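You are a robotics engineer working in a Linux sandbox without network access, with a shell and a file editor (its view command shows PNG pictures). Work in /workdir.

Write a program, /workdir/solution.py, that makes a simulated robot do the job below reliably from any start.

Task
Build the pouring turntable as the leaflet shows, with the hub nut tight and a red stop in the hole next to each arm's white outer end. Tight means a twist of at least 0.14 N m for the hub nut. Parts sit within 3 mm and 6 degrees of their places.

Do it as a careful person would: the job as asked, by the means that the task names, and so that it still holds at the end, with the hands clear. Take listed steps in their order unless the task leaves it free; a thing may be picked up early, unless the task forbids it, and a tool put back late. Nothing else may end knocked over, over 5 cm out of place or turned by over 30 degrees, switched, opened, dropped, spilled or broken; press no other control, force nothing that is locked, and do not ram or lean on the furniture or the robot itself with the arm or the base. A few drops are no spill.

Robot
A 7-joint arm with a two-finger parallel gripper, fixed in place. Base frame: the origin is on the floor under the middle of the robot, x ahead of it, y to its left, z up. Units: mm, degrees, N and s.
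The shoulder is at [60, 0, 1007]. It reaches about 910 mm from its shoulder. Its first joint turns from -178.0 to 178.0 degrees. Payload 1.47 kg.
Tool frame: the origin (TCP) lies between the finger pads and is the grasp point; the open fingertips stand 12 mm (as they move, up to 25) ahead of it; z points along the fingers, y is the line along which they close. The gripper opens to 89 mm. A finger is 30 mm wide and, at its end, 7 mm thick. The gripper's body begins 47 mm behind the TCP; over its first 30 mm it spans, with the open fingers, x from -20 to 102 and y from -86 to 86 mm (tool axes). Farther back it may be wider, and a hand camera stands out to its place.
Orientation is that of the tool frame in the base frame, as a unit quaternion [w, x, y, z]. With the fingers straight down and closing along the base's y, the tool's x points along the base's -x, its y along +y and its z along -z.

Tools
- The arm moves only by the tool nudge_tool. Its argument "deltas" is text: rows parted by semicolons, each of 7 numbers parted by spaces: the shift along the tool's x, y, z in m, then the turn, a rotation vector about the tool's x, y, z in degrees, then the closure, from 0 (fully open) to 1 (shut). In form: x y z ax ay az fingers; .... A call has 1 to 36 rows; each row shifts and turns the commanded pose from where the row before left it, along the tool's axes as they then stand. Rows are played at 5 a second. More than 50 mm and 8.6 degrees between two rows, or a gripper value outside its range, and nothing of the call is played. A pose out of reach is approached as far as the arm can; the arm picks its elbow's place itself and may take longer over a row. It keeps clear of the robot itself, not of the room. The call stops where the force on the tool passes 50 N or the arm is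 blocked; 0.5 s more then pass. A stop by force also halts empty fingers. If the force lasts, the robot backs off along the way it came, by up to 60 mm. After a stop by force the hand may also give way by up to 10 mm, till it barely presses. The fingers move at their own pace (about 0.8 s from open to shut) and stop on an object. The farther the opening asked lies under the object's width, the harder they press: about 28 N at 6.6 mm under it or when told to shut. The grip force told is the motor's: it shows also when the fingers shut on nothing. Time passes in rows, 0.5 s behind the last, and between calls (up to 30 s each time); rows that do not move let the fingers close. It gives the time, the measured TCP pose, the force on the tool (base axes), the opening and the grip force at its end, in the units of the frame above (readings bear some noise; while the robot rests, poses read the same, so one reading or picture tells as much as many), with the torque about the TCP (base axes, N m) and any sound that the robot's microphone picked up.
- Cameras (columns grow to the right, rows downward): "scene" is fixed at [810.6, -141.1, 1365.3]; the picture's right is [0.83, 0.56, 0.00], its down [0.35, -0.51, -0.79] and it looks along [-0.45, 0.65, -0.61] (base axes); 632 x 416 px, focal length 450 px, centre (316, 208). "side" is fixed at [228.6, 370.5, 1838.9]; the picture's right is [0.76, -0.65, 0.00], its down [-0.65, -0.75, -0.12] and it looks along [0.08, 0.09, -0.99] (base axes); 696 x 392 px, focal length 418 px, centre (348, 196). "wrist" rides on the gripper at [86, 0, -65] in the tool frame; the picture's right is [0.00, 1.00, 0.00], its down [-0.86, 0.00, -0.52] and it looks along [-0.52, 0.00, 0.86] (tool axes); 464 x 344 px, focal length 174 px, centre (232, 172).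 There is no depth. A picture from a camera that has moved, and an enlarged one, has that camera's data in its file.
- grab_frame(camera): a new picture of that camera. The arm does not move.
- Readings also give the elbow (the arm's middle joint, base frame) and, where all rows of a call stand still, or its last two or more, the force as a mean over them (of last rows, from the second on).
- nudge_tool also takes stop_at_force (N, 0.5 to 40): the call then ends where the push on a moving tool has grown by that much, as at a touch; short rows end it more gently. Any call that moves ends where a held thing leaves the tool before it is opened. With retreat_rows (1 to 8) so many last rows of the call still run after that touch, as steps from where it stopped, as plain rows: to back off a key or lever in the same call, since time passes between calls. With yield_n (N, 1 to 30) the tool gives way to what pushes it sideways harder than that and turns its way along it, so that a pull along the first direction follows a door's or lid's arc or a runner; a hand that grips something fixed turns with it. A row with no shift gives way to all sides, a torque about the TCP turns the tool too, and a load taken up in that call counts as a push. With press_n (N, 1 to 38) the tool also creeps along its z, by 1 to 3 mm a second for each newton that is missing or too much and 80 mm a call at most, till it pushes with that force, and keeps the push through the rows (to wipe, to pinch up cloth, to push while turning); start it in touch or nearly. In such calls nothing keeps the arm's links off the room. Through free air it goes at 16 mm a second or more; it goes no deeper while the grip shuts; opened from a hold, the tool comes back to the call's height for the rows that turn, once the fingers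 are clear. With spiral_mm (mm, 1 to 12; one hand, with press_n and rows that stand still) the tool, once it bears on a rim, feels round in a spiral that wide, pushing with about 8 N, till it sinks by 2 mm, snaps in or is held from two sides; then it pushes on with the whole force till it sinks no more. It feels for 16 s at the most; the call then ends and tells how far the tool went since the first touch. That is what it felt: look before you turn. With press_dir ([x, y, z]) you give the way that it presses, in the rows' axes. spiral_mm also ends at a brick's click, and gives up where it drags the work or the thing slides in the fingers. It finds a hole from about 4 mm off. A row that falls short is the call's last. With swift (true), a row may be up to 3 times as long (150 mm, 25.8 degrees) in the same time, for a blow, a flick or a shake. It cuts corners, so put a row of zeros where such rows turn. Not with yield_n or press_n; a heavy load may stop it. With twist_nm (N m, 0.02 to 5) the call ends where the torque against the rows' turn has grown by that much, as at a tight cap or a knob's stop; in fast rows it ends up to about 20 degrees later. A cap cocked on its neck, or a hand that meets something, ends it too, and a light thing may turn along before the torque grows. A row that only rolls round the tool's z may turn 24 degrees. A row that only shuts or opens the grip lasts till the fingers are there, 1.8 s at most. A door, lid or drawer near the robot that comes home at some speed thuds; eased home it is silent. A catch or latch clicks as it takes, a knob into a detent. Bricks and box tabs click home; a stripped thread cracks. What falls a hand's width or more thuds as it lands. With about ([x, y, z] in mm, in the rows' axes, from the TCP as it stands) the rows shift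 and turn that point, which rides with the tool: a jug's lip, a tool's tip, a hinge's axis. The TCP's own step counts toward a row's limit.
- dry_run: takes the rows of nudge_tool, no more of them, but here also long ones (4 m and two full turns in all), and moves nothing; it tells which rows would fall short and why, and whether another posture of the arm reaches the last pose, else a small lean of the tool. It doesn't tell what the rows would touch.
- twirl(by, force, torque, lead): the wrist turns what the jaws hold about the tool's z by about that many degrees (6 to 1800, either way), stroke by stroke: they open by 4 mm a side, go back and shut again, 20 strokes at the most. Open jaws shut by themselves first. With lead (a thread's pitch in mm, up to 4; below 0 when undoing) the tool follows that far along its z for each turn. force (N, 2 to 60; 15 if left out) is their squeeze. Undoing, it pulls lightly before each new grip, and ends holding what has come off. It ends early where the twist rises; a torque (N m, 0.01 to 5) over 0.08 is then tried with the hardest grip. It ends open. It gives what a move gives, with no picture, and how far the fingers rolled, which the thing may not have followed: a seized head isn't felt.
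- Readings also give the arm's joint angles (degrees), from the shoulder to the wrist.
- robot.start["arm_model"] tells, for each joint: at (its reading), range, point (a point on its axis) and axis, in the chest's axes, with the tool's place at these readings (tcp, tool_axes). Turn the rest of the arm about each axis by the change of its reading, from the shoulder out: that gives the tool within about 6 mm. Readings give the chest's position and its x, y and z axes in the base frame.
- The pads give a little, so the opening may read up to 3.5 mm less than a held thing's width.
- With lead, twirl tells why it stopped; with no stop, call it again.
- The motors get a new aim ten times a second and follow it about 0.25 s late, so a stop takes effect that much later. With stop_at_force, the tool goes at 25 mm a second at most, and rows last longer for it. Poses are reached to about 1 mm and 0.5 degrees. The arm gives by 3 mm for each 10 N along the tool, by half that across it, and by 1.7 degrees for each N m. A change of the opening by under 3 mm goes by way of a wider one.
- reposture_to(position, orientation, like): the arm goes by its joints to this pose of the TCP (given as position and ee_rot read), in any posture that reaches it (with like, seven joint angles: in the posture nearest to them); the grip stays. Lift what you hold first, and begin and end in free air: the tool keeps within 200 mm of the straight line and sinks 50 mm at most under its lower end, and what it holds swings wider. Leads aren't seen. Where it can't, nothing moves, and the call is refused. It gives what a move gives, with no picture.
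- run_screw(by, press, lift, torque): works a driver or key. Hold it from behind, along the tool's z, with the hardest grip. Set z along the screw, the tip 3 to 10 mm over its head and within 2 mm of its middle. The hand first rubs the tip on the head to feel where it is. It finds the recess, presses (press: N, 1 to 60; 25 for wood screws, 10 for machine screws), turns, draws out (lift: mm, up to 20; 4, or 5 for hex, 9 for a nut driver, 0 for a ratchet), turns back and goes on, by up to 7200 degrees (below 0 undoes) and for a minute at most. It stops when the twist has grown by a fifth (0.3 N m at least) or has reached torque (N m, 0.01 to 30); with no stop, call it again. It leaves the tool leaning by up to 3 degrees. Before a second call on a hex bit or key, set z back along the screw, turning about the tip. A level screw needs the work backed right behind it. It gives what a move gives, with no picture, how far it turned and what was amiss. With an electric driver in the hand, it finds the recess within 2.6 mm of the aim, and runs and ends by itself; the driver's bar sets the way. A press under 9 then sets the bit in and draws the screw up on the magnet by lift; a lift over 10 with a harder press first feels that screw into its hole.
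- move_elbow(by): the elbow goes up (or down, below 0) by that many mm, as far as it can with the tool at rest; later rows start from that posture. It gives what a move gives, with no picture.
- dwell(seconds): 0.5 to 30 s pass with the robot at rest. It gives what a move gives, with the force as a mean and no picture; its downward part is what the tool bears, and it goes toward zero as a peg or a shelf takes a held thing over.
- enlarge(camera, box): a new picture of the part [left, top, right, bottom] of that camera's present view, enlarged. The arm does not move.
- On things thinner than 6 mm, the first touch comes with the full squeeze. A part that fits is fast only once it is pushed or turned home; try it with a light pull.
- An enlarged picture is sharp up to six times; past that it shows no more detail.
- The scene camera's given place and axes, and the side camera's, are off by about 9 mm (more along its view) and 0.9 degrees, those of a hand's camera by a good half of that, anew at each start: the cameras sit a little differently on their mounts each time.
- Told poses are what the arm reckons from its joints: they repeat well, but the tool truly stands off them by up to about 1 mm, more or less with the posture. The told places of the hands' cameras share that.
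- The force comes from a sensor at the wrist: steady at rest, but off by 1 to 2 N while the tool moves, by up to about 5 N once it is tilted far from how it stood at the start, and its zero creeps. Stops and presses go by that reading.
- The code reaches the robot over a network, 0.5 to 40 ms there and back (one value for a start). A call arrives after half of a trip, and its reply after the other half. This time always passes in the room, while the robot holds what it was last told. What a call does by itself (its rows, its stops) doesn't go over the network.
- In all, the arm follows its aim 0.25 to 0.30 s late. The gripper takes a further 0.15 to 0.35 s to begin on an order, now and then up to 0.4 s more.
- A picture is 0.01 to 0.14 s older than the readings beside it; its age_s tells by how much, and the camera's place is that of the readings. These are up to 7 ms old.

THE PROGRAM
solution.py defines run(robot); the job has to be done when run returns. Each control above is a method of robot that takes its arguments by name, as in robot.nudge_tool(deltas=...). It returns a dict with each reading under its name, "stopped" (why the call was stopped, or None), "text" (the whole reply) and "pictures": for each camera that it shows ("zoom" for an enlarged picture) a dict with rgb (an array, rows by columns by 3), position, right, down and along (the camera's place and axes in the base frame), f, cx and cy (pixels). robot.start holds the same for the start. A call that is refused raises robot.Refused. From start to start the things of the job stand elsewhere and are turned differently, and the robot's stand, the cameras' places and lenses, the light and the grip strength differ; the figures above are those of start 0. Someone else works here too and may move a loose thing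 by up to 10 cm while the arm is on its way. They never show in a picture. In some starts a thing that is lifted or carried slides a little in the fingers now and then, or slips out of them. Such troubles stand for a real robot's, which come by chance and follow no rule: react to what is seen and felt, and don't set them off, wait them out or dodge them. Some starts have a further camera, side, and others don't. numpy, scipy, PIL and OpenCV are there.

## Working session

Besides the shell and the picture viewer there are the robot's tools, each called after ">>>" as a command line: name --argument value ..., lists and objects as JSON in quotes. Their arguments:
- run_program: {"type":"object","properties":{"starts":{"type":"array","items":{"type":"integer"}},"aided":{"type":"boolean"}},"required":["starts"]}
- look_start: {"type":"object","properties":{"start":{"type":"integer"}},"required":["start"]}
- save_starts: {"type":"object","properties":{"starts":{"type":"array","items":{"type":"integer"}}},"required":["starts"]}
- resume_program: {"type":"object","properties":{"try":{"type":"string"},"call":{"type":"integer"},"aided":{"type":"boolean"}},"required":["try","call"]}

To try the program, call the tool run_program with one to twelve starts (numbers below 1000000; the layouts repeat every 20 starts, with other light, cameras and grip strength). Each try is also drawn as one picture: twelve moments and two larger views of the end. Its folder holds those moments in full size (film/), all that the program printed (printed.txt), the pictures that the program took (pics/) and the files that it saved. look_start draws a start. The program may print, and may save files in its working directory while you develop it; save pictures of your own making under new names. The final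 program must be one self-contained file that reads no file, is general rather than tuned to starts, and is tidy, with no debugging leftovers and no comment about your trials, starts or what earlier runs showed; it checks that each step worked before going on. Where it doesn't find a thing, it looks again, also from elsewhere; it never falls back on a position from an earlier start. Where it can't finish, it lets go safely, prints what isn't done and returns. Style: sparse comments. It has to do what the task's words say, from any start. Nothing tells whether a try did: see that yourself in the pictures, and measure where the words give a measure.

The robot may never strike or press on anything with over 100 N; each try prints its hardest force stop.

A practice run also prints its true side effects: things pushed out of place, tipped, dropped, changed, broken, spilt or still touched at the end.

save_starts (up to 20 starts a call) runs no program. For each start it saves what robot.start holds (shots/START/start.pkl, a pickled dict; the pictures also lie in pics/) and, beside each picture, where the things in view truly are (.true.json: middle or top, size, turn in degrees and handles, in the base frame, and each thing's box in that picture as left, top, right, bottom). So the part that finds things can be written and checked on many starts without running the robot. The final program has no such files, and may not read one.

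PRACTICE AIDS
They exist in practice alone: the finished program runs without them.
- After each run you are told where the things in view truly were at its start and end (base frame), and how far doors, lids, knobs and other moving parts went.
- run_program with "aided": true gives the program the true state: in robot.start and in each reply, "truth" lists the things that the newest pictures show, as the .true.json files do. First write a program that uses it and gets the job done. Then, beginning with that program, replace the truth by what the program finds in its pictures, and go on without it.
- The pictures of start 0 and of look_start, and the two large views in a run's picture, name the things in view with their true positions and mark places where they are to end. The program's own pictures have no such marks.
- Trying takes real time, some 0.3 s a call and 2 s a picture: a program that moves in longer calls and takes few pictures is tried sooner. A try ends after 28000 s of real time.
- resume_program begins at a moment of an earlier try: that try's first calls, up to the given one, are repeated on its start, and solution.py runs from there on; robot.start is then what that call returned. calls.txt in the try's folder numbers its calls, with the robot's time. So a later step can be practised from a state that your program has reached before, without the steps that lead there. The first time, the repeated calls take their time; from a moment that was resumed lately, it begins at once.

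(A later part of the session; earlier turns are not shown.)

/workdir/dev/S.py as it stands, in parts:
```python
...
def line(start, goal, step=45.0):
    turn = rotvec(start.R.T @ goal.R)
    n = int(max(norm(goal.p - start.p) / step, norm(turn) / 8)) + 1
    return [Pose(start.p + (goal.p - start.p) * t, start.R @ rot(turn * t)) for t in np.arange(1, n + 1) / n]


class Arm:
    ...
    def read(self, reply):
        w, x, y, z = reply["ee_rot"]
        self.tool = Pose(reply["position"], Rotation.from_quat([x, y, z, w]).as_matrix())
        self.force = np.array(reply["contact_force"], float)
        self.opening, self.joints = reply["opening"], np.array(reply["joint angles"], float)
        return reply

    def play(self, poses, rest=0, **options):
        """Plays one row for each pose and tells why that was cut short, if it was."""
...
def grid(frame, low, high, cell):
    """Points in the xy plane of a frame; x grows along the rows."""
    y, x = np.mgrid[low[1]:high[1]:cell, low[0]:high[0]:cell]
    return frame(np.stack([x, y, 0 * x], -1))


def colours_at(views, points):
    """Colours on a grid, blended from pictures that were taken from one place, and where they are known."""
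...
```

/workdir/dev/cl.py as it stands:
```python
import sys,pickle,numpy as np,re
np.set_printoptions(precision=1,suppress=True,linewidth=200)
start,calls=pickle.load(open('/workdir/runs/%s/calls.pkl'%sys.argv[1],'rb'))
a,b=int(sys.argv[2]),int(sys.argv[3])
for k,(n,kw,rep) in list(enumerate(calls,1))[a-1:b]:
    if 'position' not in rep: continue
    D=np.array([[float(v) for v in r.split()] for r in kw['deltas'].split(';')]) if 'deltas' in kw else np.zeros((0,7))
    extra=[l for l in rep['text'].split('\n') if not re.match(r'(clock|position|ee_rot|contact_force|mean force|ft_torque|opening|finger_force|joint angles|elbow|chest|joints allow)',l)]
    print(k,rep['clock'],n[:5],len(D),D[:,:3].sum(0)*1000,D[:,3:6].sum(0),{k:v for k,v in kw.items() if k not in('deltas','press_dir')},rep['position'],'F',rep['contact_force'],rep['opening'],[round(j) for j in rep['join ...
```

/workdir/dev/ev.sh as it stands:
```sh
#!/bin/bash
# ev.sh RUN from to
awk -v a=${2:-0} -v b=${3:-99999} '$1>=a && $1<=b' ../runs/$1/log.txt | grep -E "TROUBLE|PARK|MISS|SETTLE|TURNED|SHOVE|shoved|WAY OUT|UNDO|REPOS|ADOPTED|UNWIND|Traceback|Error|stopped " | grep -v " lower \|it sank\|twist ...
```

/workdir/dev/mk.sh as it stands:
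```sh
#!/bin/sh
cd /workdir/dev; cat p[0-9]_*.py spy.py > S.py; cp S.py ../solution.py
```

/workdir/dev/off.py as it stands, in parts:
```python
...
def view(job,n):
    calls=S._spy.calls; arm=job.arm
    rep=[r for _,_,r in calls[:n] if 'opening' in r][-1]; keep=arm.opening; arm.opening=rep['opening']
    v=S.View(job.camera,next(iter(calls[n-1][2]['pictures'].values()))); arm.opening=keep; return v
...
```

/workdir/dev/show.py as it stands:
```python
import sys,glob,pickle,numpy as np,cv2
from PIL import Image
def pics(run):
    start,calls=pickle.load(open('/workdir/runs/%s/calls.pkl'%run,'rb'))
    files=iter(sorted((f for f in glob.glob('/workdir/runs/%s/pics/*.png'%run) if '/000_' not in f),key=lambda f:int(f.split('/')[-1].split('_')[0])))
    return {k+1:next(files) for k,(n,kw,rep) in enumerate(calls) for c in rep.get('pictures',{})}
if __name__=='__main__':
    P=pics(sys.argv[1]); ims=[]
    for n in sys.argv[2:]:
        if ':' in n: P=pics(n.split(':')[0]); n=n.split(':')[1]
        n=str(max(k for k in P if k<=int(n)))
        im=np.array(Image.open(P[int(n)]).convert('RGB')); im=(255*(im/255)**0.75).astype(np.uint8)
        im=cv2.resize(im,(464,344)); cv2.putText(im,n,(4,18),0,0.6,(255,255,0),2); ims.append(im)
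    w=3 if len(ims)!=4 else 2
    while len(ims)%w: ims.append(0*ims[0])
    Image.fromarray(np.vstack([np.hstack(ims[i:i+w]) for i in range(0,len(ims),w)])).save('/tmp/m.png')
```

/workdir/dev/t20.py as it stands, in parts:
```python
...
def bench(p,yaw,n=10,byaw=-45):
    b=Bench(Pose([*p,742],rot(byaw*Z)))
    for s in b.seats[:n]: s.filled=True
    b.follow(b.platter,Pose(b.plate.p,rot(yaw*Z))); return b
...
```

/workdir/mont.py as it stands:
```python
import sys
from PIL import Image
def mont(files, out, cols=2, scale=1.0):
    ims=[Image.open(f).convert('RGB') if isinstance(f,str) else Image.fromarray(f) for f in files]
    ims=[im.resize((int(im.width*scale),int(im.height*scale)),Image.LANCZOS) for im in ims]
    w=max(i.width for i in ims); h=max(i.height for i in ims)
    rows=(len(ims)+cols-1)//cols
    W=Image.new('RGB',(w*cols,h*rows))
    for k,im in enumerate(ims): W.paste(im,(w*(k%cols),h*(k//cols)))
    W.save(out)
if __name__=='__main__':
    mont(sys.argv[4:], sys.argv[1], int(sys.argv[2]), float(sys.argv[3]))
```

```bash
cd /workdir/dev; sed -i "s/^LATE={.*/LATE={}/" spy.py; grep -n "^LATE\|^DROPS" spy.py; ./mk.sh; cp S.py S027.py; cat strip.py
```

```text
60:DROPS={}
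70:LATE={}
71:LATE_AT=[]
"""Builds the clean solution: p*.py without note(...) lines."""
import glob,re,sys,ast
src=''.join(open(f).read() for f in sorted(glob.glob('/workdir/dev/p[0-9]_*.py')))
out=[l for l in src.split('\n') if not re.match(r'\s*(if .*: )?note\(',l)]
txt='\n'.join(out).rstrip('\n')+'\n'
assert 'note(' not in txt and '_err' not in txt
ast.parse(txt)
open(sys.argv[1] if len(sys.argv)>1 else '/workdir/solution.py','w').write(txt)
print(len(out),'lines; longest',max(map(len,out)))
```

>>> run_program --starts '[47,61,62,63,64,65,66,67,68,69,70,74]' --aided true

```text
start 47: the program ran to its end; ended at 845 s after 410 calls; force stops 0; side effects: none; picture: runs/027_start47/film.png
truly, at the start (base frame, mm): ball cage middle [699.0, 240.0, 749.0], turned -155.0 degrees; steel ball middle [378.0, 330.0, 750.0], turned 69.0 degrees; steel ball middle [467.0, 260.0, 750.0], turned 43.0 degrees; steel ball middle [463.0, 311.0, 750.0], turned -66.0 degrees; steel ball middle [537.0, 180.0, 750.0], turned 49.0 degrees; steel ball middle [563.0, 369.0, 750.0], turned 9.0 degrees; steel ball middle [512.0, 150.0, 750.0], turned -11.0 degrees; turntable platter middle [245.0, 726.0, 756.0], turned 28.0 degrees; turntable arm middle [7.0, 574.0, 737.0], turned -44.0 degrees; canvas stop middle [266.0, 426.0, 758.0], turned -154.0 degrees; turntable arm middle [129.0, 571.0, 748.0], turned 45.0 degrees; canvas stop middle [319.0, 384.0, 758.0], turned -28.0 degrees; turntable arm middle [170.0, 530.0, 748.0], turned 45.0 degrees; canvas stop middle [316.0, 337.0, 760.0], turned -45.0 degrees; turntable arm middle [211.0, 489.0, 748.0], turned 45.0 degrees; canvas stop middle [360.0, 261.0, 758.0], turned 22.0 degrees
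truly, at the end (base frame, mm): ball cage middle [425.0, 452.0, 769.0], turned -148.0 degrees; steel ball middle [483.0, 488.0, 770.0], turned 10.0 degrees; steel ball middle [367.0, 417.0, 770.0], turned 27.0 degrees; steel ball middle [426.0, 384.0, 770.0], turned -98.0 degrees; steel ball middle [365.0, 485.0, 770.0], turned -114.0 degrees; steel ball middle [423.0, 519.0, 770.0], turned 178.0 degrees; steel ball middle [484.0, 420.0, 770.0], turned -48.0 degrees; turntable platter middle [424.0, 451.0, 795.0], turned -138.0 degrees; turntable arm middle [274.0, 317.0, 737.0], turned -45.0 degrees; canvas stop middle [266.0, 426.0, 758.0], turned -154.0 degrees; turntable arm middle [480.0, 390.0, 795.0], turned -48.0 degrees; canvas stop middle [319.0, 384.0, 758.0], turned -28.0 degrees; turntable arm middle [368.0, 513.0, 795.0], turned 132.0 degrees; canvas stop middle [316.0, 337.0, 760.0], turned -45.0 degrees; turntable arm middle [486.0, 506.0, 795.0], turned 41.0 degrees; canvas stop middle [360.0, 261.0, 758.0], turned 22.0 degrees
Not done: there is no progress. Still to be fitted: arm, stop, stop, stop, stop.

start 61: the program ran to its end; ended at 748 s after 368 calls; force stops 0; side effects: none; picture: runs/027_start61/film.png
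truly, at the start (base frame, mm): ball cage middle [735.0, 276.0, 749.0], turned 9.0 degrees; steel ball middle [542.0, 209.0, 750.0], turned -173.0 degrees; steel ball middle [416.0, 359.0, 750.0], turned -77.0 degrees; steel ball middle [539.0, 364.0, 750.0], turned 123.0 degrees; steel ball middle [522.0, 140.0, 739.0], turned 102.0 degrees; steel ball middle [594.0, 385.0, 750.0], turned 74.0 degrees; steel ball middle [619.0, 419.0, 750.0], turned -24.0 degrees; turntable platter middle [334.0, 735.0, 756.0], turned -132.0 degrees; turntable arm middle [82.0, 683.0, 748.0], turned 43.0 degrees; canvas stop middle [228.0, 422.0, 747.0], turned -54.0 degrees; turntable arm middle [242.0, 646.0, 748.0], turned -49.0 degrees; canvas stop middle [276.0, 368.0, 747.0], turned 47.0 degrees; turntable arm middle [206.0, 565.0, 748.0], turned 45.0 degrees; canvas stop middle [353.0, 342.0, 758.0], turned 130.0 degrees; turntable arm middle [247.0, 524.0, 748.0], turned 45.0 degrees; canvas stop middle [349.0, 302.0, 747.0], turned -15.0 degrees
truly, at the end (base frame, mm): ball cage middle [458.0, 487.0, 769.0], turned 6.0 degrees; steel ball middle [430.0, 425.0, 770.0], turned -153.0 degrees; steel ball middle [486.0, 549.0, 770.0], turned -67.0 degrees; steel ball middle [418.0, 542.0, 770.0], turned 144.0 degrees; steel ball middle [525.0, 494.0, 770.0], turned 100.0 degrees; steel ball middle [390.0, 480.0, 770.0], turned 95.0 degrees; steel ball middle [498.0, 432.0, 770.0], turned -13.0 degrees; turntable platter middle [459.0, 487.0, 795.0], turned -179.0 degrees; turntable arm middle [541.0, 489.0, 795.0], turned 0.0 degrees; canvas stop middle [456.0, 610.0, 807.0], turned 4.0 degrees; turntable arm middle [460.0, 405.0, 795.0], turned -89.0 degrees; canvas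 stop middle [460.0, 365.0, 807.0], turned 49.0 degrees; turntable arm middle [375.0, 486.0, 795.0], turned -179.0 degrees; canvas stop middle [335.0, 485.0, 807.0], turned 65.0 degrees; turntable arm middle [457.0, 570.0, 795.0], turned 91.0 degrees; canvas stop middle [582.0, 489.0, 807.0], turned -137.0 degrees

start 62: the program ran to its end; ended at 756 s after 379 calls; force stops 0; side effects: none; picture: runs/027_start62/film.png
truly, at the start (base frame, mm): ball cage middle [508.0, 313.0, 749.0], turned -46.0 degrees; steel ball middle [413.0, 108.0, 739.0], turned -41.0 degrees; steel ball middle [432.0, 397.0, 750.0], turned 81.0 degrees; steel ball middle [251.0, 374.0, 750.0], turned -136.0 degrees; steel ball middle [414.0, 227.0, 750.0], turned 153.0 degrees; steel ball middle [277.0, 246.0, 739.0], turned -149.0 degrees; steel ball middle [459.0, 197.0, 750.0], turned 17.0 degrees; turntable platter middle [139.0, 743.0, 756.0], turned -49.0 degrees; turntable arm middle [-86.0, 639.0, 748.0], turned 114.0 degrees; canvas stop middle [163.0, 511.0, 758.0], turned -9.0 degrees; turntable arm middle [16.0, 590.0, 748.0], turned -148.0 degrees; canvas stop middle [141.0, 378.0, 747.0], turned -131.0 degrees; turntable arm middle [64.0, 565.0, 748.0], turned 45.0 degrees; canvas stop middle [184.0, 366.0, 758.0], turned 79.0 degrees; turntable arm middle [105.0, 524.0, 748.0], turned 45.0 degrees; canvas stop middle [193.0, 326.0, 747.0], turned 131.0 degrees
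truly, at the end (base frame, mm): ball cage middle [318.0, 488.0, 769.0], turned -24.0 degrees; steel ball middle [311.0, 555.0, 770.0], turned -20.0 degrees; steel ball middle [374.0, 527.0, 770.0], turned 91.0 degrees; steel ball middle [325.0, 419.0, 770.0], turned -127.0 degrees; steel ball middle [380.0, 459.0, 770.0], turned 177.0 degrees; steel ball middle [262.0, 448.0, 770.0], turned 57.0 degrees; turntable platter middle [318.0, 488.0, 795.0], turned 0.0 degrees; turntable arm middle [317.0, 405.0, 795.0], turned -90.0 degrees; canvas stop middle [441.0, 487.0, 807.0], turned -77.0 degrees; turntable arm middle [400.0, 487.0, 795.0], turned 0.0 degrees; canvas stop middle [317.0, 611.0, 807.0], turned -86.0 degrees; turntable arm middle [318.0, 571.0, 795.0], turned 90.0 degrees; canvas stop middle [317.0, 365.0, 807.0], turned 97.0 degrees; turntable arm middle [234.0, 488.0, 795.0], turned 180.0 degrees; canvas stop middle [194.0, 488.0, 807.0], turned 166.0 degrees; hub nut middle [318.0, 488.0, 820.0], turned -118.0 degrees

start 63: the program ran to its end; ended at 783 s after 404 calls; force stops 0; side effects: none; picture: runs/027_start63/film.png
truly, at the start (base frame, mm): ball cage middle [636.0, 412.0, 749.0], turned 167.0 degrees; steel ball middle [563.0, 551.0, 750.0], turned 50.0 degrees; steel ball middle [648.0, 214.0, 750.0], turned -129.0 degrees; steel ball middle [568.0, 262.0, 750.0], turned -156.0 degrees; steel ball middle [283.0, 485.0, 750.0], turned 111.0 degrees; steel ball middle [595.0, 187.0, 750.0], turned -107.0 degrees; steel ball middle [560.0, 133.0, 750.0], turned -22.0 degrees; turntable platter middle [269.0, 743.0, 756.0], turned -45.0 degrees; turntable arm middle [59.0, 692.0, 748.0], turned -2.0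 degrees; canvas stop middle [298.0, 580.0, 758.0], turned 140.0 degrees; turntable arm middle [129.0, 641.0, 748.0], turned 45.0 degrees; canvas stop middle [242.0, 451.0, 758.0], turned 80.0 degrees; turntable arm middle [170.0, 600.0, 748.0], turned 45.0 degrees; canvas stop middle [316.0, 408.0, 760.0], turned -45.0 degrees; turntable arm middle [211.0, 559.0, 748.0], turned 45.0 degrees; canvas stop middle [370.0, 406.0, 758.0], turned 160.0 degrees
truly, at the end (base frame, mm): ball cage middle [424.0, 524.0, 769.0], turned -175.0 degrees; steel ball middle [395.0, 461.0, 770.0], turned 82.0 degrees; steel ball middle [493.0, 529.0, 770.0], turned -97.0 degrees; steel ball middle [463.0, 468.0, 770.0], turned -139.0 degrees; steel ball middle [453.0, 586.0, 770.0], turned 95.0 degrees; steel ball middle [386.0, 579.0, 770.0], turned -56.0 degrees; steel ball middle [356.0, 518.0, 770.0], turned 28.0 degrees; turntable platter middle [424.0, 524.0, 795.0], turned -89.0 degrees; turntable arm middle [425.0, 441.0, 795.0], turned -90.0 degrees; canvas stop middle [547.0, 525.0, 807.0], turned 121.0 degrees; turntable arm middle [341.0, 523.0, 795.0], turned -179.0 degrees; canvas stop middle [301.0, 523.0, 807.0], turned 96.0 degrees; turntable arm middle [507.0, 525.0, 795.0], turned 1.0 degrees; canvas stop middle [425.0, 402.0, 807.0], turned -54.0 degrees; turntable arm middle [424.0, 607.0, 795.0], turned 91.0 degrees; canvas stop middle [423.0, 648.0, 807.0], turned 66.0 degrees

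start 64: the program ran to its end; ended at 754 s after 380 calls; force stops 0; side effects: none; picture: runs/027_start64/film.png
truly, at the start (base frame, mm): ball cage middle [575.0, 350.0, 749.0], turned -144.0 degrees; steel ball middle [627.0, 154.0, 750.0], turned -120.0 degrees; steel ball middle [518.0, 545.0, 750.0], turned 35.0 degrees; steel ball middle [433.0, 143.0, 739.0], turned -112.0 degrees; steel ball middle [491.0, 129.0, 750.0], turned -137.0 degrees; steel ball middle [356.0, 295.0, 750.0], turned -160.0 degrees; steel ball middle [469.0, 156.0, 750.0], turned 141.0 degrees; turntable platter middle [189.0, 766.0, 756.0], turned 142.0 degrees; turntable arm middle [36.0, 682.0, 748.0], turned 137.0 degrees; canvas stop middle [203.0, 417.0, 758.0], turned -24.0 degrees; turntable arm middle [94.0, 606.0, 748.0], turned 45.0 degrees; canvas stop middle [240.0, 379.0, 758.0], turned 37.0 degrees; turntable arm middle [135.0, 565.0, 748.0], turned 45.0 degrees; canvas stop middle [259.0, 329.0, 747.0], turned -161.0 degrees; turntable arm middle [176.0, 524.0, 748.0], turned 45.0 degrees; canvas stop middle [314.0, 361.0, 758.0], turned 3.0 degrees
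truly, at the end (base frame, mm): ball cage middle [389.0, 488.0, 769.0], turned -124.0 degrees; steel ball middle [457.0, 483.0, 770.0], turned -74.0 degrees; steel ball middle [321.0, 494.0, 770.0], turned -84.0 degrees; steel ball middle [359.0, 549.0, 770.0], turned -81.0 degrees; steel ball middle [427.0, 545.0, 770.0], turned -56.0 degrees; steel ball middle [350.0, 432.0, 770.0], turned -149.0 degrees; steel ball middle [418.0, 427.0, 770.0], turned 162.0 degrees; turntable platter middle [389.0, 488.0, 795.0], turned -179.0 degrees; turntable arm middle [390.0, 405.0, 795.0], turned -90.0 degrees; canvas stop middle [390.0, 366.0, 807.0], turned -17.0 degrees; turntable arm middle [472.0, 489.0, 795.0], turned 1.0 degrees; canvas stop middle [512.0, 489.0, 807.0], turned 34.0 degrees; turntable arm middle [388.0, 571.0, 795.0], turned 91.0 degrees; canvas stop middle [387.0, 610.0, 807.0], turned -141.0 degrees; turntable arm middle [306.0, 486.0, 795.0], turned -178.0 degrees; canvas stop middle [266.0, 485.0, 807.0], turned -31.0 degrees

start 65: the program ran to its end; ended at 799 s after 397 calls; force stops 0; side effects: none; picture: runs/027_start65/film.png
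truly, at the start (base frame, mm): ball cage middle [644.0, 373.0, 749.0], turned 34.0 degrees; steel ball middle [568.0, 268.0, 750.0], turned 85.0 degrees; steel ball middle [298.0, 383.0, 750.0], turned -131.0 degrees; steel ball middle [532.0, 554.0, 750.0], turned -45.0 degrees; steel ball middle [380.0, 269.0, 739.0], turned 84.0 degrees; steel ball middle [237.0, 547.0, 750.0], turned -132.0 degrees; steel ball middle [563.0, 391.0, 750.0], turned -124.0 degrees; turntable platter middle [213.0, 819.0, 756.0], turned -36.0 degrees; turntable arm middle [-21.0, 740.0, 748.0], turned 33.0 degrees; canvas stop middle [213.0, 617.0, 758.0], turned -43.0 degrees; turntable arm middle [59.0, 712.0, 748.0], turned 45.0 degrees; canvas stop middle [170.0, 511.0, 758.0], turned 163.0 degrees; turntable arm middle [82.0, 652.0, 748.0], turned -154.0 degrees; canvas stop middle [254.0, 509.0, 758.0], turned -114.0 degrees; turntable arm middle [141.0, 630.0, 748.0], turned 45.0 degrees; canvas stop middle [243.0, 412.0, 747.0], turned -17.0 degrees
truly, at the end (base frame, mm): ball cage middle [354.0, 595.0, 769.0], turned 85.0 degrees; steel ball middle [299.0, 633.0, 770.0], turned 125.0 degrees; steel ball middle [292.0, 566.0, 770.0], turned -121.0 degrees; steel ball middle [347.0, 527.0, 770.0], turned -72.0 degrees; steel ball middle [416.0, 624.0, 770.0], turned 103.0 degrees; steel ball middle [409.0, 555.0, 770.0], turned -100.0 degrees; turntable platter middle [353.0, 594.0, 795.0], turned 0.0 degrees; turntable arm middle [436.0, 594.0, 795.0], turned -1.0 degrees; canvas stop middle [230.0, 593.0, 807.0], turned -29.0 degrees; turntable arm middle [352.0, 677.0, 795.0], turned 90.0 degrees; canvas stop middle [476.0, 594.0, 807.0], turned -156.0 degrees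; turntable arm middle [270.0, 594.0, 795.0], turned -180.0 degrees; canvas stop middle [352.0, 718.0, 807.0], turned -163.0 degrees; turntable arm middle [354.0, 512.0, 795.0], turned -90.0 degrees; canvas stop middle [353.0, 472.0, 807.0], turned -6.0 degrees; hub nut middle [354.0, 594.0, 820.0], turned -136.0 degrees

start 66: the program ran to its end; ended at 852 s after 438 calls; force stops 0; side effects: none; picture: runs/027_start66/film.png
truly, at the start (base frame, mm): ball cage middle [713.0, 427.0, 749.0], turned -69.0 degrees; steel ball middle [691.0, 273.0, 750.0], turned -101.0 degrees; steel ball middle [428.0, 426.0, 750.0], turned 149.0 degrees; steel ball middle [681.0, 162.0, 750.0], turned -111.0 degrees; steel ball middle [400.0, 320.0, 739.0], turned -4.0 degrees; steel ball middle [738.0, 243.0, 750.0], turned -89.0 degrees; steel ball middle [502.0, 289.0, 750.0], turned -136.0 degrees; turntable platter middle [328.0, 765.0, 756.0], turned -46.0 degrees; turntable arm middle [159.0, 682.0, 748.0], turned 45.0 degrees; canvas stop middle [267.0, 461.0, 747.0], turned -12.0 degrees; turntable arm middle [200.0, 641.0, 748.0], turned 45.0 degrees; canvas stop middle [365.0, 419.0, 758.0], turned -114.0 degrees; turntable arm middle [241.0, 600.0, 748.0], turned 45.0 degrees; canvas stop middle [343.0, 375.0, 747.0], turned -33.0 degrees; turntable arm middle [282.0, 559.0, 748.0], turned 45.0 degrees; canvas stop middle [426.0, 369.0, 760.0], turned -45.0 degrees
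truly, at the end (base frame, mm): ball cage middle [495.0, 524.0, 769.0], turned -46.0 degrees; steel ball middle [448.0, 573.0, 770.0], turned -71.0 degrees; steel ball middle [514.0, 590.0, 770.0], turned 158.0 degrees; steel ball middle [430.0, 507.0, 770.0], turned -71.0 degrees; steel ball middle [542.0, 475.0, 770.0], turned -6.0 degrees; steel ball middle [477.0, 458.0, 770.0], turned -46.0 degrees; steel ball middle [561.0, 540.0, 770.0], turned -118.0 degrees; turntable platter middle [495.0, 524.0, 795.0], turned 0.0 degrees; turntable arm middle [494.0, 607.0, 795.0], turned 91.0 degrees; canvas stop middle [372.0, 523.0, 807.0], turned 5.0 degrees; turntable arm middle [496.0, 441.0, 795.0], turned -89.0 degrees; canvas stop middle [618.0, 524.0, 807.0], turned 155.0 degrees; turntable arm middle [412.0, 523.0, 795.0], turned -179.0 degrees; canvas stop middle [493.0, 647.0, 807.0], turned 47.0 degrees; turntable arm middle [578.0, 524.0, 795.0], turned 0.0 degrees; canvas stop middle [496.0, 401.0, 807.0], turned -48.0 degrees

start 67: the program ran to its end; ended at 955 s after 421 calls; force stops 0; side effects: none; picture: runs/027_start67/film.png
truly, at the start (base frame, mm): ball cage middle [699.0, 240.0, 749.0], turned -155.0 degrees; steel ball middle [378.0, 330.0, 750.0], turned 69.0 degrees; steel ball middle [467.0, 260.0, 750.0], turned 43.0 degrees; steel ball middle [463.0, 311.0, 750.0], turned -66.0 degrees; steel ball middle [537.0, 180.0, 750.0], turned 49.0 degrees; steel ball middle [563.0, 369.0, 750.0], turned 9.0 degrees; steel ball middle [512.0, 150.0, 750.0], turned -11.0 degrees; turntable platter middle [245.0, 726.0, 756.0], turned 28.0 degrees; turntable arm middle [7.0, 574.0, 737.0], turned -44.0 degrees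; canvas stop middle [266.0, 426.0, 758.0], turned -154.0 degrees; turntable arm middle [129.0, 571.0, 748.0], turned 45.0 degrees; canvas stop middle [319.0, 384.0, 758.0], turned -28.0 degrees; turntable arm middle [170.0, 530.0, 748.0], turned 45.0 degrees; canvas stop middle [316.0, 337.0, 760.0], turned -45.0 degrees; turntable arm middle [211.0, 489.0, 748.0], turned 45.0 degrees; canvas stop middle [360.0, 261.0, 758.0], turned 22.0 degrees
truly, at the end (base frame, mm): ball cage middle [424.0, 453.0, 769.0], turned -143.0 degrees; steel ball middle [370.0, 411.0, 770.0], turned 26.0 degrees; steel ball middle [487.0, 427.0, 770.0], turned -56.0 degrees; steel ball middle [478.0, 494.0, 770.0], turned 154.0 degrees; steel ball middle [361.0, 478.0, 770.0], turned -100.0 degrees; steel ball middle [433.0, 385.0, 770.0], turned -155.0 degrees; steel ball middle [415.0, 520.0, 770.0], turned -168.0 degrees; turntable platter middle [424.0, 453.0, 795.0], turned -125.0 degrees; turntable arm middle [323.0, 268.0, 737.0], turned -45.0 degrees; canvas stop middle [266.0, 426.0, 758.0], turned -154.0 degrees; turntable arm middle [470.0, 521.0, 795.0], turned 57.0 degrees; canvas stop middle [319.0, 384.0, 758.0], turned -28.0 degrees; turntable arm middle [356.0, 500.0, 795.0], turned 145.0 degrees; canvas stop middle [316.0, 337.0, 760.0], turned -45.0 degrees; turntable arm middle [492.0, 405.0, 795.0], turned -35.0 degrees; canvas stop middle [360.0, 261.0, 758.0], turned 22.0 degrees
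Not done: there is no progress. Still to be fitted: arm, stop, stop, stop, stop.

start 68: the program ran to its end; ended at 737 s after 382 calls; force stops 0; side effects: none; picture: runs/027_start68/film.png
truly, at the start (base frame, mm): ball cage middle [795.0, 342.0, 749.0], turned -34.0 degrees; steel ball middle [522.0, 316.0, 750.0], turned -159.0 degrees; steel ball middle [604.0, 109.0, 739.0], turned 176.0 degrees; steel ball middle [699.0, 163.0, 750.0], turned 9.0 degrees; steel ball middle [583.0, 381.0, 750.0], turned -61.0 degrees; steel ball middle [696.0, 229.0, 750.0], turned 103.0 degrees; steel ball middle [708.0, 419.0, 750.0], turned 138.0 degrees; turntable platter middle [339.0, 743.0, 756.0], turned -45.0 degrees; turntable arm middle [104.0, 722.0, 748.0], turned 19.0 degrees; canvas stop middle [355.0, 554.0, 758.0], turned 137.0 degrees; turntable arm middle [200.0, 641.0, 748.0], turned 45.0 degrees; canvas stop middle [341.0, 501.0, 758.0], turned 60.0 degrees; turntable arm middle [241.0, 600.0, 748.0], turned 45.0 degrees; canvas stop middle [367.0, 375.0, 747.0], turned -62.0 degrees; turntable arm middle [282.0, 559.0, 748.0], turned 45.0 degrees; canvas stop middle [426.0, 369.0, 760.0], turned -45.0 degrees
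truly, at the end (base frame, mm): ball cage middle [495.0, 523.0, 769.0], turned -66.0 degrees; steel ball middle [428.0, 530.0, 770.0], turned -140.0 degrees; steel ball middle [456.0, 467.0, 770.0], turned -155.0 degrees; steel ball middle [564.0, 517.0, 770.0], turned 47.0 degrees; steel ball middle [523.0, 461.0, 770.0], turned -50.0 degrees; steel ball middle [467.0, 585.0, 770.0], turned 142.0 degrees; steel ball middle [535.0, 579.0, 770.0], turned 168.0 degrees; turntable platter middle [495.0, 523.0, 795.0], turned 0.0 degrees; turntable arm middle [495.0, 440.0, 795.0], turned -90.0 degrees; canvas stop middle [619.0, 523.0, 807.0], turned -126.0 degrees; turntable arm middle [579.0, 523.0, 795.0], turned -1.0 degrees; canvas stop middle [373.0, 524.0, 807.0], turned 95.0 degrees; turntable arm middle [496.0, 606.0, 795.0], turned 90.0 degrees; canvas stop middle [495.0, 400.0, 807.0], turned -79.0 degrees; turntable arm middle [413.0, 524.0, 795.0], turned 179.0 degrees; canvas stop middle [496.0, 646.0, 807.0], turned -90.0 degrees

start 69: the program ran to its end; ended at 898 s after 452 calls; force stops 0; side effects: none; picture: runs/027_start69/film.png
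truly, at the start (base frame, mm): ball cage middle [605.0, 272.0, 749.0], turned -45.0 degrees; steel ball middle [533.0, 93.0, 750.0], turned -21.0 degrees; steel ball middle [281.0, 235.0, 739.0], turned -14.0 degrees; steel ball middle [440.0, 267.0, 750.0], turned 108.0 degrees; steel ball middle [559.0, 156.0, 750.0], turned 6.0 degrees; steel ball middle [389.0, 132.0, 739.0], turned -15.0 degrees; steel ball middle [560.0, 431.0, 750.0], turned 166.0 degrees; turntable platter middle [233.0, 636.0, 756.0], turned -45.0 degrees; turntable arm middle [20.0, 604.0, 748.0], turned 77.0 degrees; canvas stop middle [278.0, 516.0, 758.0], turned 142.0 degrees; turntable arm middle [94.0, 535.0, 748.0], turned 45.0 degrees; canvas stop middle [247.0, 385.0, 758.0], turned 28.0 degrees; turntable arm middle [110.0, 470.0, 748.0], turned -129.0 degrees; canvas stop middle [297.0, 337.0, 749.0], turned -97.0 degrees; turntable arm middle [176.0, 453.0, 748.0], turned 45.0 degrees; canvas stop middle [337.0, 293.0, 758.0], turned 120.0 degrees
truly, at the end (base frame, mm): ball cage middle [389.0, 418.0, 769.0], turned -14.0 degrees; steel ball middle [455.0, 401.0, 770.0], turned 2.0 degrees; steel ball middle [437.0, 466.0, 770.0], turned -4.0 degrees; steel ball middle [323.0, 435.0, 770.0], turned 129.0 degrees; steel ball middle [341.0, 369.0, 770.0], turned 46.0 degrees; steel ball middle [370.0, 483.0, 770.0], turned -4.0 degrees; steel ball middle [407.0, 352.0, 770.0], turned -64.0 degrees; turntable platter middle [389.0, 418.0, 795.0], turned -89.0 degrees; turntable arm middle [472.0, 418.0, 795.0], turned 0.0 degrees; canvas stop middle [265.0, 417.0, 807.0], turned 139.0 degrees; turntable arm middle [390.0, 335.0, 795.0], turned -89.0 degrees; canvas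 stop middle [512.0, 418.0, 807.0], turned -20.0 degrees; turntable arm middle [388.0, 501.0, 795.0], turned 91.0 degrees; canvas stop middle [390.0, 296.0, 807.0], turned 72.0 degrees; turntable arm middle [306.0, 417.0, 795.0], turned -180.0 degrees; canvas stop middle [388.0, 541.0, 807.0], turned 133.0 degrees

start 70: the program ran to its end; ended at 771 s after 393 calls; force stops 0; side effects: none; picture: runs/027_start70/film.png
truly, at the start (base frame, mm): ball cage middle [641.0, 284.0, 749.0], turned -138.0 degrees; steel ball middle [461.0, 257.0, 750.0], turned -1.0 degrees; steel ball middle [509.0, 539.0, 750.0], turned 123.0 degrees; steel ball middle [514.0, 76.0, 739.0], turned -124.0 degrees; steel ball middle [330.0, 250.0, 739.0], turned -178.0 degrees; steel ball middle [541.0, 114.0, 750.0], turned 6.0 degrees; steel ball middle [433.0, 324.0, 750.0], turned 160.0 degrees; turntable platter middle [205.0, 800.0, 756.0], turned 138.0 degrees; turntable arm middle [13.0, 700.0, 748.0], turned -99.0 degrees; canvas stop middle [257.0, 518.0, 758.0], turned -135.0 degrees; turntable arm middle [94.0, 606.0, 748.0], turned 45.0 degrees; canvas stop middle [223.0, 388.0, 758.0], turned 94.0 degrees; turntable arm middle [135.0, 565.0, 748.0], turned 45.0 degrees; canvas stop middle [295.0, 388.0, 758.0], turned -161.0 degrees; turntable arm middle [176.0, 524.0, 748.0], turned 45.0 degrees; canvas stop middle [332.0, 376.0, 758.0], turned -25.0 degrees
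truly, at the end (base frame, mm): ball cage middle [389.0, 486.0, 769.0], turned -115.0 degrees; steel ball middle [350.0, 542.0, 770.0], turned 12.0 degrees; steel ball middle [321.0, 480.0, 770.0], turned -155.0 degrees; steel ball middle [429.0, 431.0, 770.0], turned 33.0 degrees; steel ball middle [361.0, 425.0, 770.0], turned 159.0 degrees; turntable platter middle [389.0, 486.0, 795.0], turned 180.0 degrees; turntable arm middle [472.0, 485.0, 795.0], turned -1.0 degrees; canvas stop middle [388.0, 363.0, 807.0], turned 93.0 degrees; turntable arm middle [389.0, 569.0, 795.0], turned 90.0 degrees; canvas stop middle [266.0, 486.0, 807.0], turned 128.0 degrees; turntable arm middle [306.0, 487.0, 795.0], turned -180.0 degrees; canvas stop middle [512.0, 484.0, 807.0], turned 164.0 degrees; turntable arm middle [388.0, 403.0, 795.0], turned -90.0 degrees; canvas stop middle [389.0, 609.0, 807.0], turned -13.0 degrees; hub nut middle [388.0, 486.0, 820.0], turned -83.0 degrees; turntable base middle [388.0, 486.0, 781.0], turned -45.0 degrees

start 74: the program ran to its end; ended at 780 s after 399 calls; force stops 0; side effects: none; picture: runs/027_start74/film.png
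truly, at the start (base frame, mm): ball cage middle [748.0, 378.0, 749.0], turned 130.0 degrees; steel ball middle [341.0, 640.0, 750.0], turned 155.0 degrees; steel ball middle [633.0, 474.0, 750.0], turned 67.0 degrees; steel ball middle [626.0, 165.0, 750.0], turned 121.0 degrees; steel ball middle [529.0, 222.0, 750.0], turned 118.0 degrees; steel ball middle [671.0, 287.0, 750.0], turned 43.0 degrees; steel ball middle [653.0, 228.0, 750.0], turned 72.0 degrees; turntable platter middle [304.0, 778.0, 756.0], turned -45.0 degrees; turntable arm middle [67.0, 726.0, 748.0], turned -37.0 degrees; canvas stop middle [314.0, 535.0, 758.0], turned 109.0 degrees; turntable arm middle [165.0, 677.0, 748.0], turned 45.0 degrees; canvas stop middle [312.0, 482.0, 760.0], turned -45.0 degrees; turntable arm middle [206.0, 636.0, 748.0], turned 45.0 degrees; canvas stop middle [298.0, 417.0, 747.0], turned 174.0 degrees; turntable arm middle [247.0, 595.0, 748.0], turned 45.0 degrees; canvas stop middle [386.0, 447.0, 758.0], turned -91.0 degrees
truly, at the end (base frame, mm): ball cage middle [459.0, 558.0, 769.0], turned 175.0 degrees; steel ball middle [488.0, 497.0, 770.0], turned 135.0 degrees; steel ball middle [497.0, 615.0, 770.0], turned 88.0 degrees; steel ball middle [390.0, 564.0, 770.0], turned 162.0 degrees; steel ball middle [421.0, 502.0, 770.0], turned 143.0 degrees; steel ball middle [527.0, 554.0, 770.0], turned 74.0 degrees; steel ball middle [430.0, 619.0, 770.0], turned 105.0 degrees; turntable platter middle [459.0, 559.0, 795.0], turned 1.0 degrees; turntable arm middle [461.0, 476.0, 795.0], turned -89.0 degrees; canvas stop middle [583.0, 561.0, 807.0], turned 143.0 degrees; turntable arm middle [458.0, 642.0, 795.0], turned 91.0 degrees; canvas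 stop middle [462.0, 436.0, 807.0], turned -78.0 degrees; turntable arm middle [377.0, 558.0, 795.0], turned -178.0 degrees; canvas stop middle [337.0, 557.0, 807.0], turned -166.0 degrees; turntable arm middle [543.0, 560.0, 795.0], turned 1.0 degrees; canvas stop middle [457.0, 682.0, 807.0], turned -31.0 degrees
```

```bash
cd /workdir/dev; for r in 47 67; do echo == $r; ./ev.sh 027_start$r; done 2>&1 | cut -c1-150; awk '$1>=290' ../runs/027_start47/log.txt | grep -v "  sits" | cut -c1-170 | head -40; ls -d ../runs/*start7 ../runs/*start27; grep -h "plan arm" ../runs/*start7/log.txt ../runs/*start27/log.txt | cut -c1-120
```

```text
== 47
196  302 PARK [615.8  93.5 775.1] 40.00 0.00
306  627 T the arm is no longer there
318  641 T the fingers met something by the arm
324  648 SHOVE 9
328  664   shoved [ 57.7 -54.8  -0.3] [-0.5  0.3  0. ]
333  673 T there is no grasp on the arm
338  678 SHOVE 9
342  694   shoved [ 58.2 -54.5   1. ] [-0.7 -0.1 -0.1]
347  703 T there is no grasp on the arm
352  708 SHOVE 9
356  724   shoved [ 58.4 -55.5   0.4] [-0.4  0.2 -0.9]
362  733 T there is no grasp on the arm
367  738 SHOVE 9
370  754   shoved [ 58.1 -55.6   0.4] [-0.7  0.1 -0.3]
376  763 T there is no grasp on the arm
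381  770 SHOVE 9
385  786   shoved [ 56.6 -55.5   0.7] [-0.9  0.2 -0.2]
391  795 T there is no grasp on the arm
404  830 TURNED [ 0.1 -0.5 -0.7] [-0.5  0.4  0.1]
409  842 T there is no grasp on the arm
== 67
190  306 PARK [563.  302.5 776.5] 40.00 0.00
299  670 SHOVE 9
303  686   shoved [ 57.7 -54.3  -0.5] [ 0.2 -0.2  0.3]
310  697 T there is no grasp on the arm
316  703 SHOVE 9
320  719   shoved [ 57.7 -55.6  -0.1] [-0.1 -0.1  0.4]
327  730 T there is no grasp on the arm
332  735 SHOVE 9
336  751   shoved [ 57.6 -55.2   0.2] [0.1 0.  0.3]
342  760 T there is no grasp on the arm
347  766 SHOVE 9
351  782   shoved [ 57.  -56.6   1. ] [ 0.  -0.1  0.2]
357  792 T there is no grasp on the arm
362  800 SHOVE 9
366  818   shoved [ 57.4 -57.2  -0.6] [0.1 0.  0.2]
372  826 T there is no grasp on the arm
384  861 TURNED [ 0.1 -0.   0.1] [0.1 0.  0.4]
389  874 T there is no grasp on the arm
393  881 SHOVE 9
396  899   shoved [ 56.4 -56.3  -0.5] [0.1 0.  0.5]
402  908 T there is no grasp on the arm
414  940 TURNED [ 0.   0.7 -0.2] [ 0.1 -0.1  0.1]
420  953 T there is no grasp on the arm
291  606 gripped 24.10 [-0.1  0.3 -0.3]
294  613 inhand arm 0.95 [-0.4 -0.1 -0.2] [ 0.1  0.1 -0.1] <pic 294>
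295  613 track platter 0.95 [ 0.2 -0.2 -0.5] 0.23 yaw_err -0.0 <pic 295>
297  616 lower [ 0.4 -0.2  0.3] [-0.7  0.3  2.5] 
300  620 track platter 0.89 [ 0.3  0.  -0.2] 0.14 yaw_err 0.1 <pic 300>
306  627 inspect arm:97(e1) [-26.9 605.7 740.8]
306  627 TROUBLE the arm is no longer there
312  632 inspect arm:96(e2) [  7.9 572.9 740.8]
312  632 plan arm 4.42 28 [-35.    0.   23.4] 0.00 [542.2   0.1  47.6 -38.1]
315  637 pregrasp arm 1.00 [ 0.   0.5 -0.2] [ 0.2  0.3 -0.1] <pic 315>
318  641 TROUBLE the fingers met something by the arm
324  648 inspect arm:98(e2) [  7.8 572.5 740.8]
324  648 SHOVE 9
328  664   shoved [ 57.7 -54.8  -0.3] [-0.5  0.3  0. ]
333  673 inspect arm:92(e1) [  7.8 572.7 740.8]
333  673 TROUBLE there is no grasp on the arm
338  678 inspect arm:95(e2) [ 61.6 522.8 740.8]
338  678 SHOVE 9
342  694   shoved [ 58.2 -54.5   1. ] [-0.7 -0.1 -0.1]
347  703 inspect arm:96(e2) [ 61.3 522.5 740.8]
347  703 TROUBLE there is no grasp on the arm
352  708 inspect arm:95(e2) [115.2 472.  740.8]
352  708 SHOVE 9
356  724   shoved [ 58.4 -55.5   0.4] [-0.4  0.2 -0.9]
362  733 inspect arm:88(e1) stop:88(e2) [115.4 471.9 740.8]
362  733 TROUBLE there is no grasp on the arm
367  738 inspect arm:99(e2) stop:89(e2) stop:78(e11 t178/0) [169.  419.9 740.8]
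367  738 SHOVE 9
370  754   shoved [ 58.1 -55.6   0.4] [-0.7  0.1 -0.3]
376  763 inspect arm:87(e1) stop:93(e1) stop:92(e2) stop:82(e4 t5/0) [169.  419.6 740.8]
376  763 TROUBLE there is no grasp on the arm
381  770 inspect arm:98(e1) stop:90(e1) stop:86(e2) stop:82(e3) [222.1 367.5 740.8]
381  770 SHOVE 9
385  786   shoved [ 56.6 -55.5   0.7] [-0.9  0.2 -0.2]
391  795 inspect arm:84(e1) stop:90(e1) stop:90(e1) stop:88(e2) stop:53(e10 t47/0) [221.8 367.7 740.8]
391  795 TROUBLE there is no grasp on the arm
396  802 inspect arm:97(e1) stop:90(e1) stop:88(e2) stop:62(e2 t16/0) [274.  315.9 740.8]
400  816 track platter 0.91 [ 0.4 -0.3  0. ] -0.06 yaw_err 0.1 <pic 398>
404  830 TURNED [ 0.1 -0.5 -0.7] [-0.5  0.4  0.1]
409  842 track platter 0.74 [-0.1 -0.7 -0.1] 2.25 yaw_err 0.3 <pic 407>
../runs/006_start7
../runs/013_start7
../runs/016_start27
../runs/017_start27
289  582 plan arm 0.75 37 [ 0.   0.  21.9] 0.00 [419.    0.1  34.1  28.7]
295  590 plan arm 0.75 37 [ 0.   0.  21.9] 0.00 [450.    0.3  37.2  34. ]
320  632 plan arm 0.75 37 [ 0.   0.  21.9] 0.00 [485.6   0.2  41.1  38.9]
345  673 plan arm 0.75 37 [ 0.   0.  21.9] 0.00 [458.9  -0.2  38.1  23.7]
374  711 plan arm 3.76 28 [-25.   -0.   20.4] 0.00 [535.4   0.2  46.1 -38.8]
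385  724 plan arm 3.83 28 [-25.   -0.   23.4] 0.00 [535.    0.7  46.3 -39.2]
528  874 plan arm 4.63 28 [-25.   -0.   23.4] 0.00 [534.6   0.   46.1 -38.5]
275  644 plan arm 1.21 37 [ 0.   0.  23.4] 0.00 [419.8   0.3  34.6  28.5]
294  668 plan arm 1.36 37 [-10.    0.   21.9] 0.00 [484.9   0.1  46.5  32.2]
321  727 plan arm 1.21 37 [ 0.   0.  23.4] 0.00 [448.8   0.3  37.   34. ]
339  755 plan arm 1.22 37 [ 0.   0.  21.9] 0.00 [485.7  -0.   41.2  39.2]
365  802 plan arm 0.96 37 [-55.    0.   24.9] 8.00 [543.4   0.8  43.9   5.2]
390  846 plan arm 1.26 37 [ 0.   0.  23.4] 0.00 [550.8  -0.   49.3 -91.8]
408  873 plan arm 3.59 28 [-25.   -0.   20.4] 0.00 [536.2   0.7  46.4 -39.1]
437  936 plan arm 1.83 37 [-25.    0.   23.4] 0.00 [557.7   0.1  50.6 -21.7]
457  963 plan arm 3.37 28 [-25.   -0.   20.4] 0.00 [536.1   0.3  46.4 -38.9]
468  978 plan arm 4.18 28 [-25.   -0.   23.4] 0.00 [534.6   0.4  46.2 -38.9]
531 1044 plan arm 6.51 28 [-40.    0.   15.9] 8.00 [519.4   8.9  37.1 -45.7]
565 1107 plan arm 1.26 37 [ 0.   0.  23.4] 0.00 [468.    0.   39.8  88.1]
```

```bash
cd /workdir/dev; ./ev.sh 016_start27 | cut -c1-150; echo; ./ev.sh 017_start27 | cut -c1-150; python cl.py 027_start47 313 319; python show.py 027_start47 312 315 324 333
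```

```text
 33   46   stopped nudge_tool INJECTED at row 10: left the tool
 33   46 T INJECTED at row 10: left the tool
221  312 PARK [621.2 102.9 776.7] 40.00 0.00
241  344   stopped nudge_tool INJECTED at row 6: left the tool
241  344 T INJECTED at row 6: left the tool
291  586 T the arm has moved
302  603   stopped nudge_tool INJECTED at row 5: left the tool
302  603 T INJECTED at row 5: left the tool
327  645   stopped nudge_tool INJECTED at row 8: left the tool
327  645 T INJECTED at row 8: left the tool
364  698 T there is no grasp on the arm
369  705 T the arm is no longer there
380  719 T the fingers met something by the arm
        x2
432  776 T the arm is no longer there
        x2
534  882 T the fingers met something by the arm

198  282 PARK [614.1  95.8 776.6] 40.00 0.00
225  320   stopped nudge_tool INJECTED at row 4: left the tool
225  320 T INJECTED at row 4: left the tool
260  466   stopped twirl the arm has no room for the strokes
283  660   stopped nudge_tool INJECTED at row 6: left the tool
283  660 T INJECTED at row 6: left the tool
300  681 PARK [283.8 584.8 771.2] 0.00 0.00
347  770   stopped nudge_tool INJECTED at row 4: left the tool
347  770 T INJECTED at row 4: left the tool
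372  816   stopped nudge_tool INJECTED at row 4: left the tool
372  816 T INJECTED at row 4: left the tool
414  882 T the fingers met something by the arm
427  916 TURNED [-0.5  0.8  0.6] [-0.6  0.2  0.3]
432  927 T there is no grasp on the arm
442  943 WAY OUT [-2.5  4.3  0. ]
463  972 T the fingers met something by the arm
        x2
544 1063 MISS
545 1064 T the arm cannot be seated as it is held
545 1064 PARK [217.9 520.8 770.9] 8.40 0.00
615 1190   stopped nudge_tool INJECTED at row 10: left the tool
615 1190 T INJECTED at row 10: left the tool
640 1231   stopped nudge_tool INJECTED at row 7: left the tool
640 1231 T INJECTED at row 7: left the tool
657 1249 PARK [221.6 515.8 775.8] 20.00 90.00
658 1253   stopped nudge_tool INJECTED at row 10: left the tool
658 1253 T INJECTED at row 10: left the tool
675 1272 PARK [228.1 509.8 772.3] 0.00 90.00
713 1339 T the platter is not where it was
722 1366 SETTLE [ 1.   0.2 -1.6]
759 1432 PARK [220.7 516.9 772.3] 0.00 90.00
313 634.3 move_ 0 [0. 0. 0.] [0. 0. 0.] {'by': 200} [14.0, 509.2, 899.7] F [-0.2, 0.3, 0.3] 88.4 [61, 4, 34, 131, -4, 30, 3] out of reach, approached as far as the arm can: row 1
314 637.0 nudge 11 [ 98.7  -1.4 115.5] [  6.2 -16.9 -40.7] {} [-30.7, 609.2, 799.9] F [-0.5, 0.3, 0.1] 28.4 [76, 43, 29, 88, -24, 55, -24] 
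316 638.0 nudge 2 [ 0.9  0.5 10.2] [-0.   0.4 -0.3] {} [-30.9, 610.2, 789.6] F [-0.4, 0.3, -0.1] 28.4 [76, 44, 29, 89, -25, 54, -24] 
317 640.3 nudge 9 [-0.1 -0.1 29.9] [-0.2 -0.1  0.2] {'stop_at_force': 5} [-31.5, 610.4, 764.7] F [-0.4, -1.3, 1.4] 28.1 [77, 47, 28, 89, -26, 51, -23] stopped in row 9: the force on the tool changed by as much as was asked; the commanded pose now lies on the row's line, as far along as the tool got
318 641.2 nudge 2 [ -0.7  -0.  -35. ] [0.2 0.2 0.2] {} [-30.7, 610.5, 799.7] F [-0.9, 0.3, -0.3] 28.4 [76, 44, 30, 88, -24, 55, -24] 
319 642.7 move_ 0 [0. 0. 0.] [0. 0. 0.] {'by': 200} [-30.5, 610.5, 799.4] F [-0.4, 0.1, -0.3] 28.4 [82, 41, 20, 89, -17, 53, -28] out of reach, approached as far as the arm can: row 1
```

View /tmp/m.png

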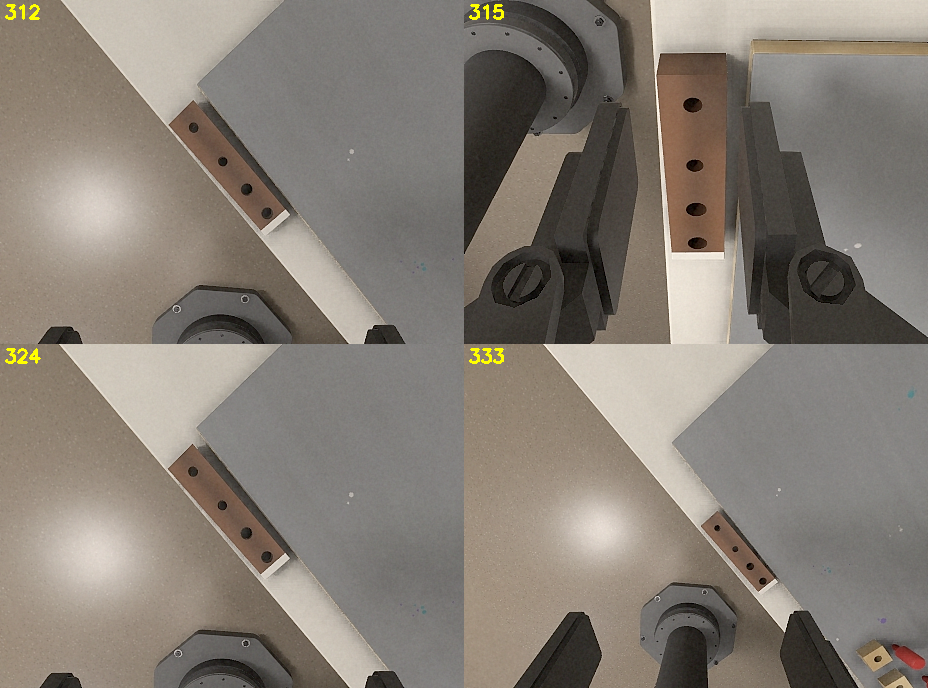

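```bash
cd /workdir/dev; cat > t29.py <<'E'
import off,S,sys,cv2,numpy as np
from S import *
ims=[]
for run in sys.argv[1:]:
    L=open('/workdir/runs/%s/log.txt'%run).read().split('\n')
    n=int([l for l in L if 'survey' in l][0].split()[0])
    job,fr=off.play(run,n); b=job.bench.board
    V=[off.view(job,k) for k in range(n-5,n+1)]
    pts=grid(b+-11*Z,(-640,-300),(640,260),1.5)
    col,known=colours_at(V,pts); im=(255*(col/255).clip(0,1)**.8).astype(np.uint8).copy()
    for v in (-189.7,-219.7,-229.7): cv2.line(im,(0,int((v+300)/1.5)),(60,int((v+300)/1.5)),(255,0,0),1); cv2.line(im,(790,int((v+300)/1.5)),(860,int((v+300)/1.5)),(255,0,0),1)
    g=col[:, 300:560].mean((1,2)); d=abs(np.diff(g))[:68]; print(run,'table edge at',-300+1.5*(d.argmax()+.5)+189.7)
    ims.append(im[::-1])
cv2.imwrite('/tmp/m.png',np.vstack([np.hstack(ims[i:i+2]) for i in range(0,len(ims),2)])[...,::-1])
E
python t29.py 027_start47 027_start61 027_start62 027_start65 027_start68 027_start69
```

```text
027_start47 table edge at -34.55000000000001
027_start61 table edge at -34.55000000000001
027_start62 table edge at -34.55000000000001
027_start65 table edge at -34.55000000000001
027_start68 table edge at -34.55000000000001
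027_start69 table edge at -34.55000000000001
```

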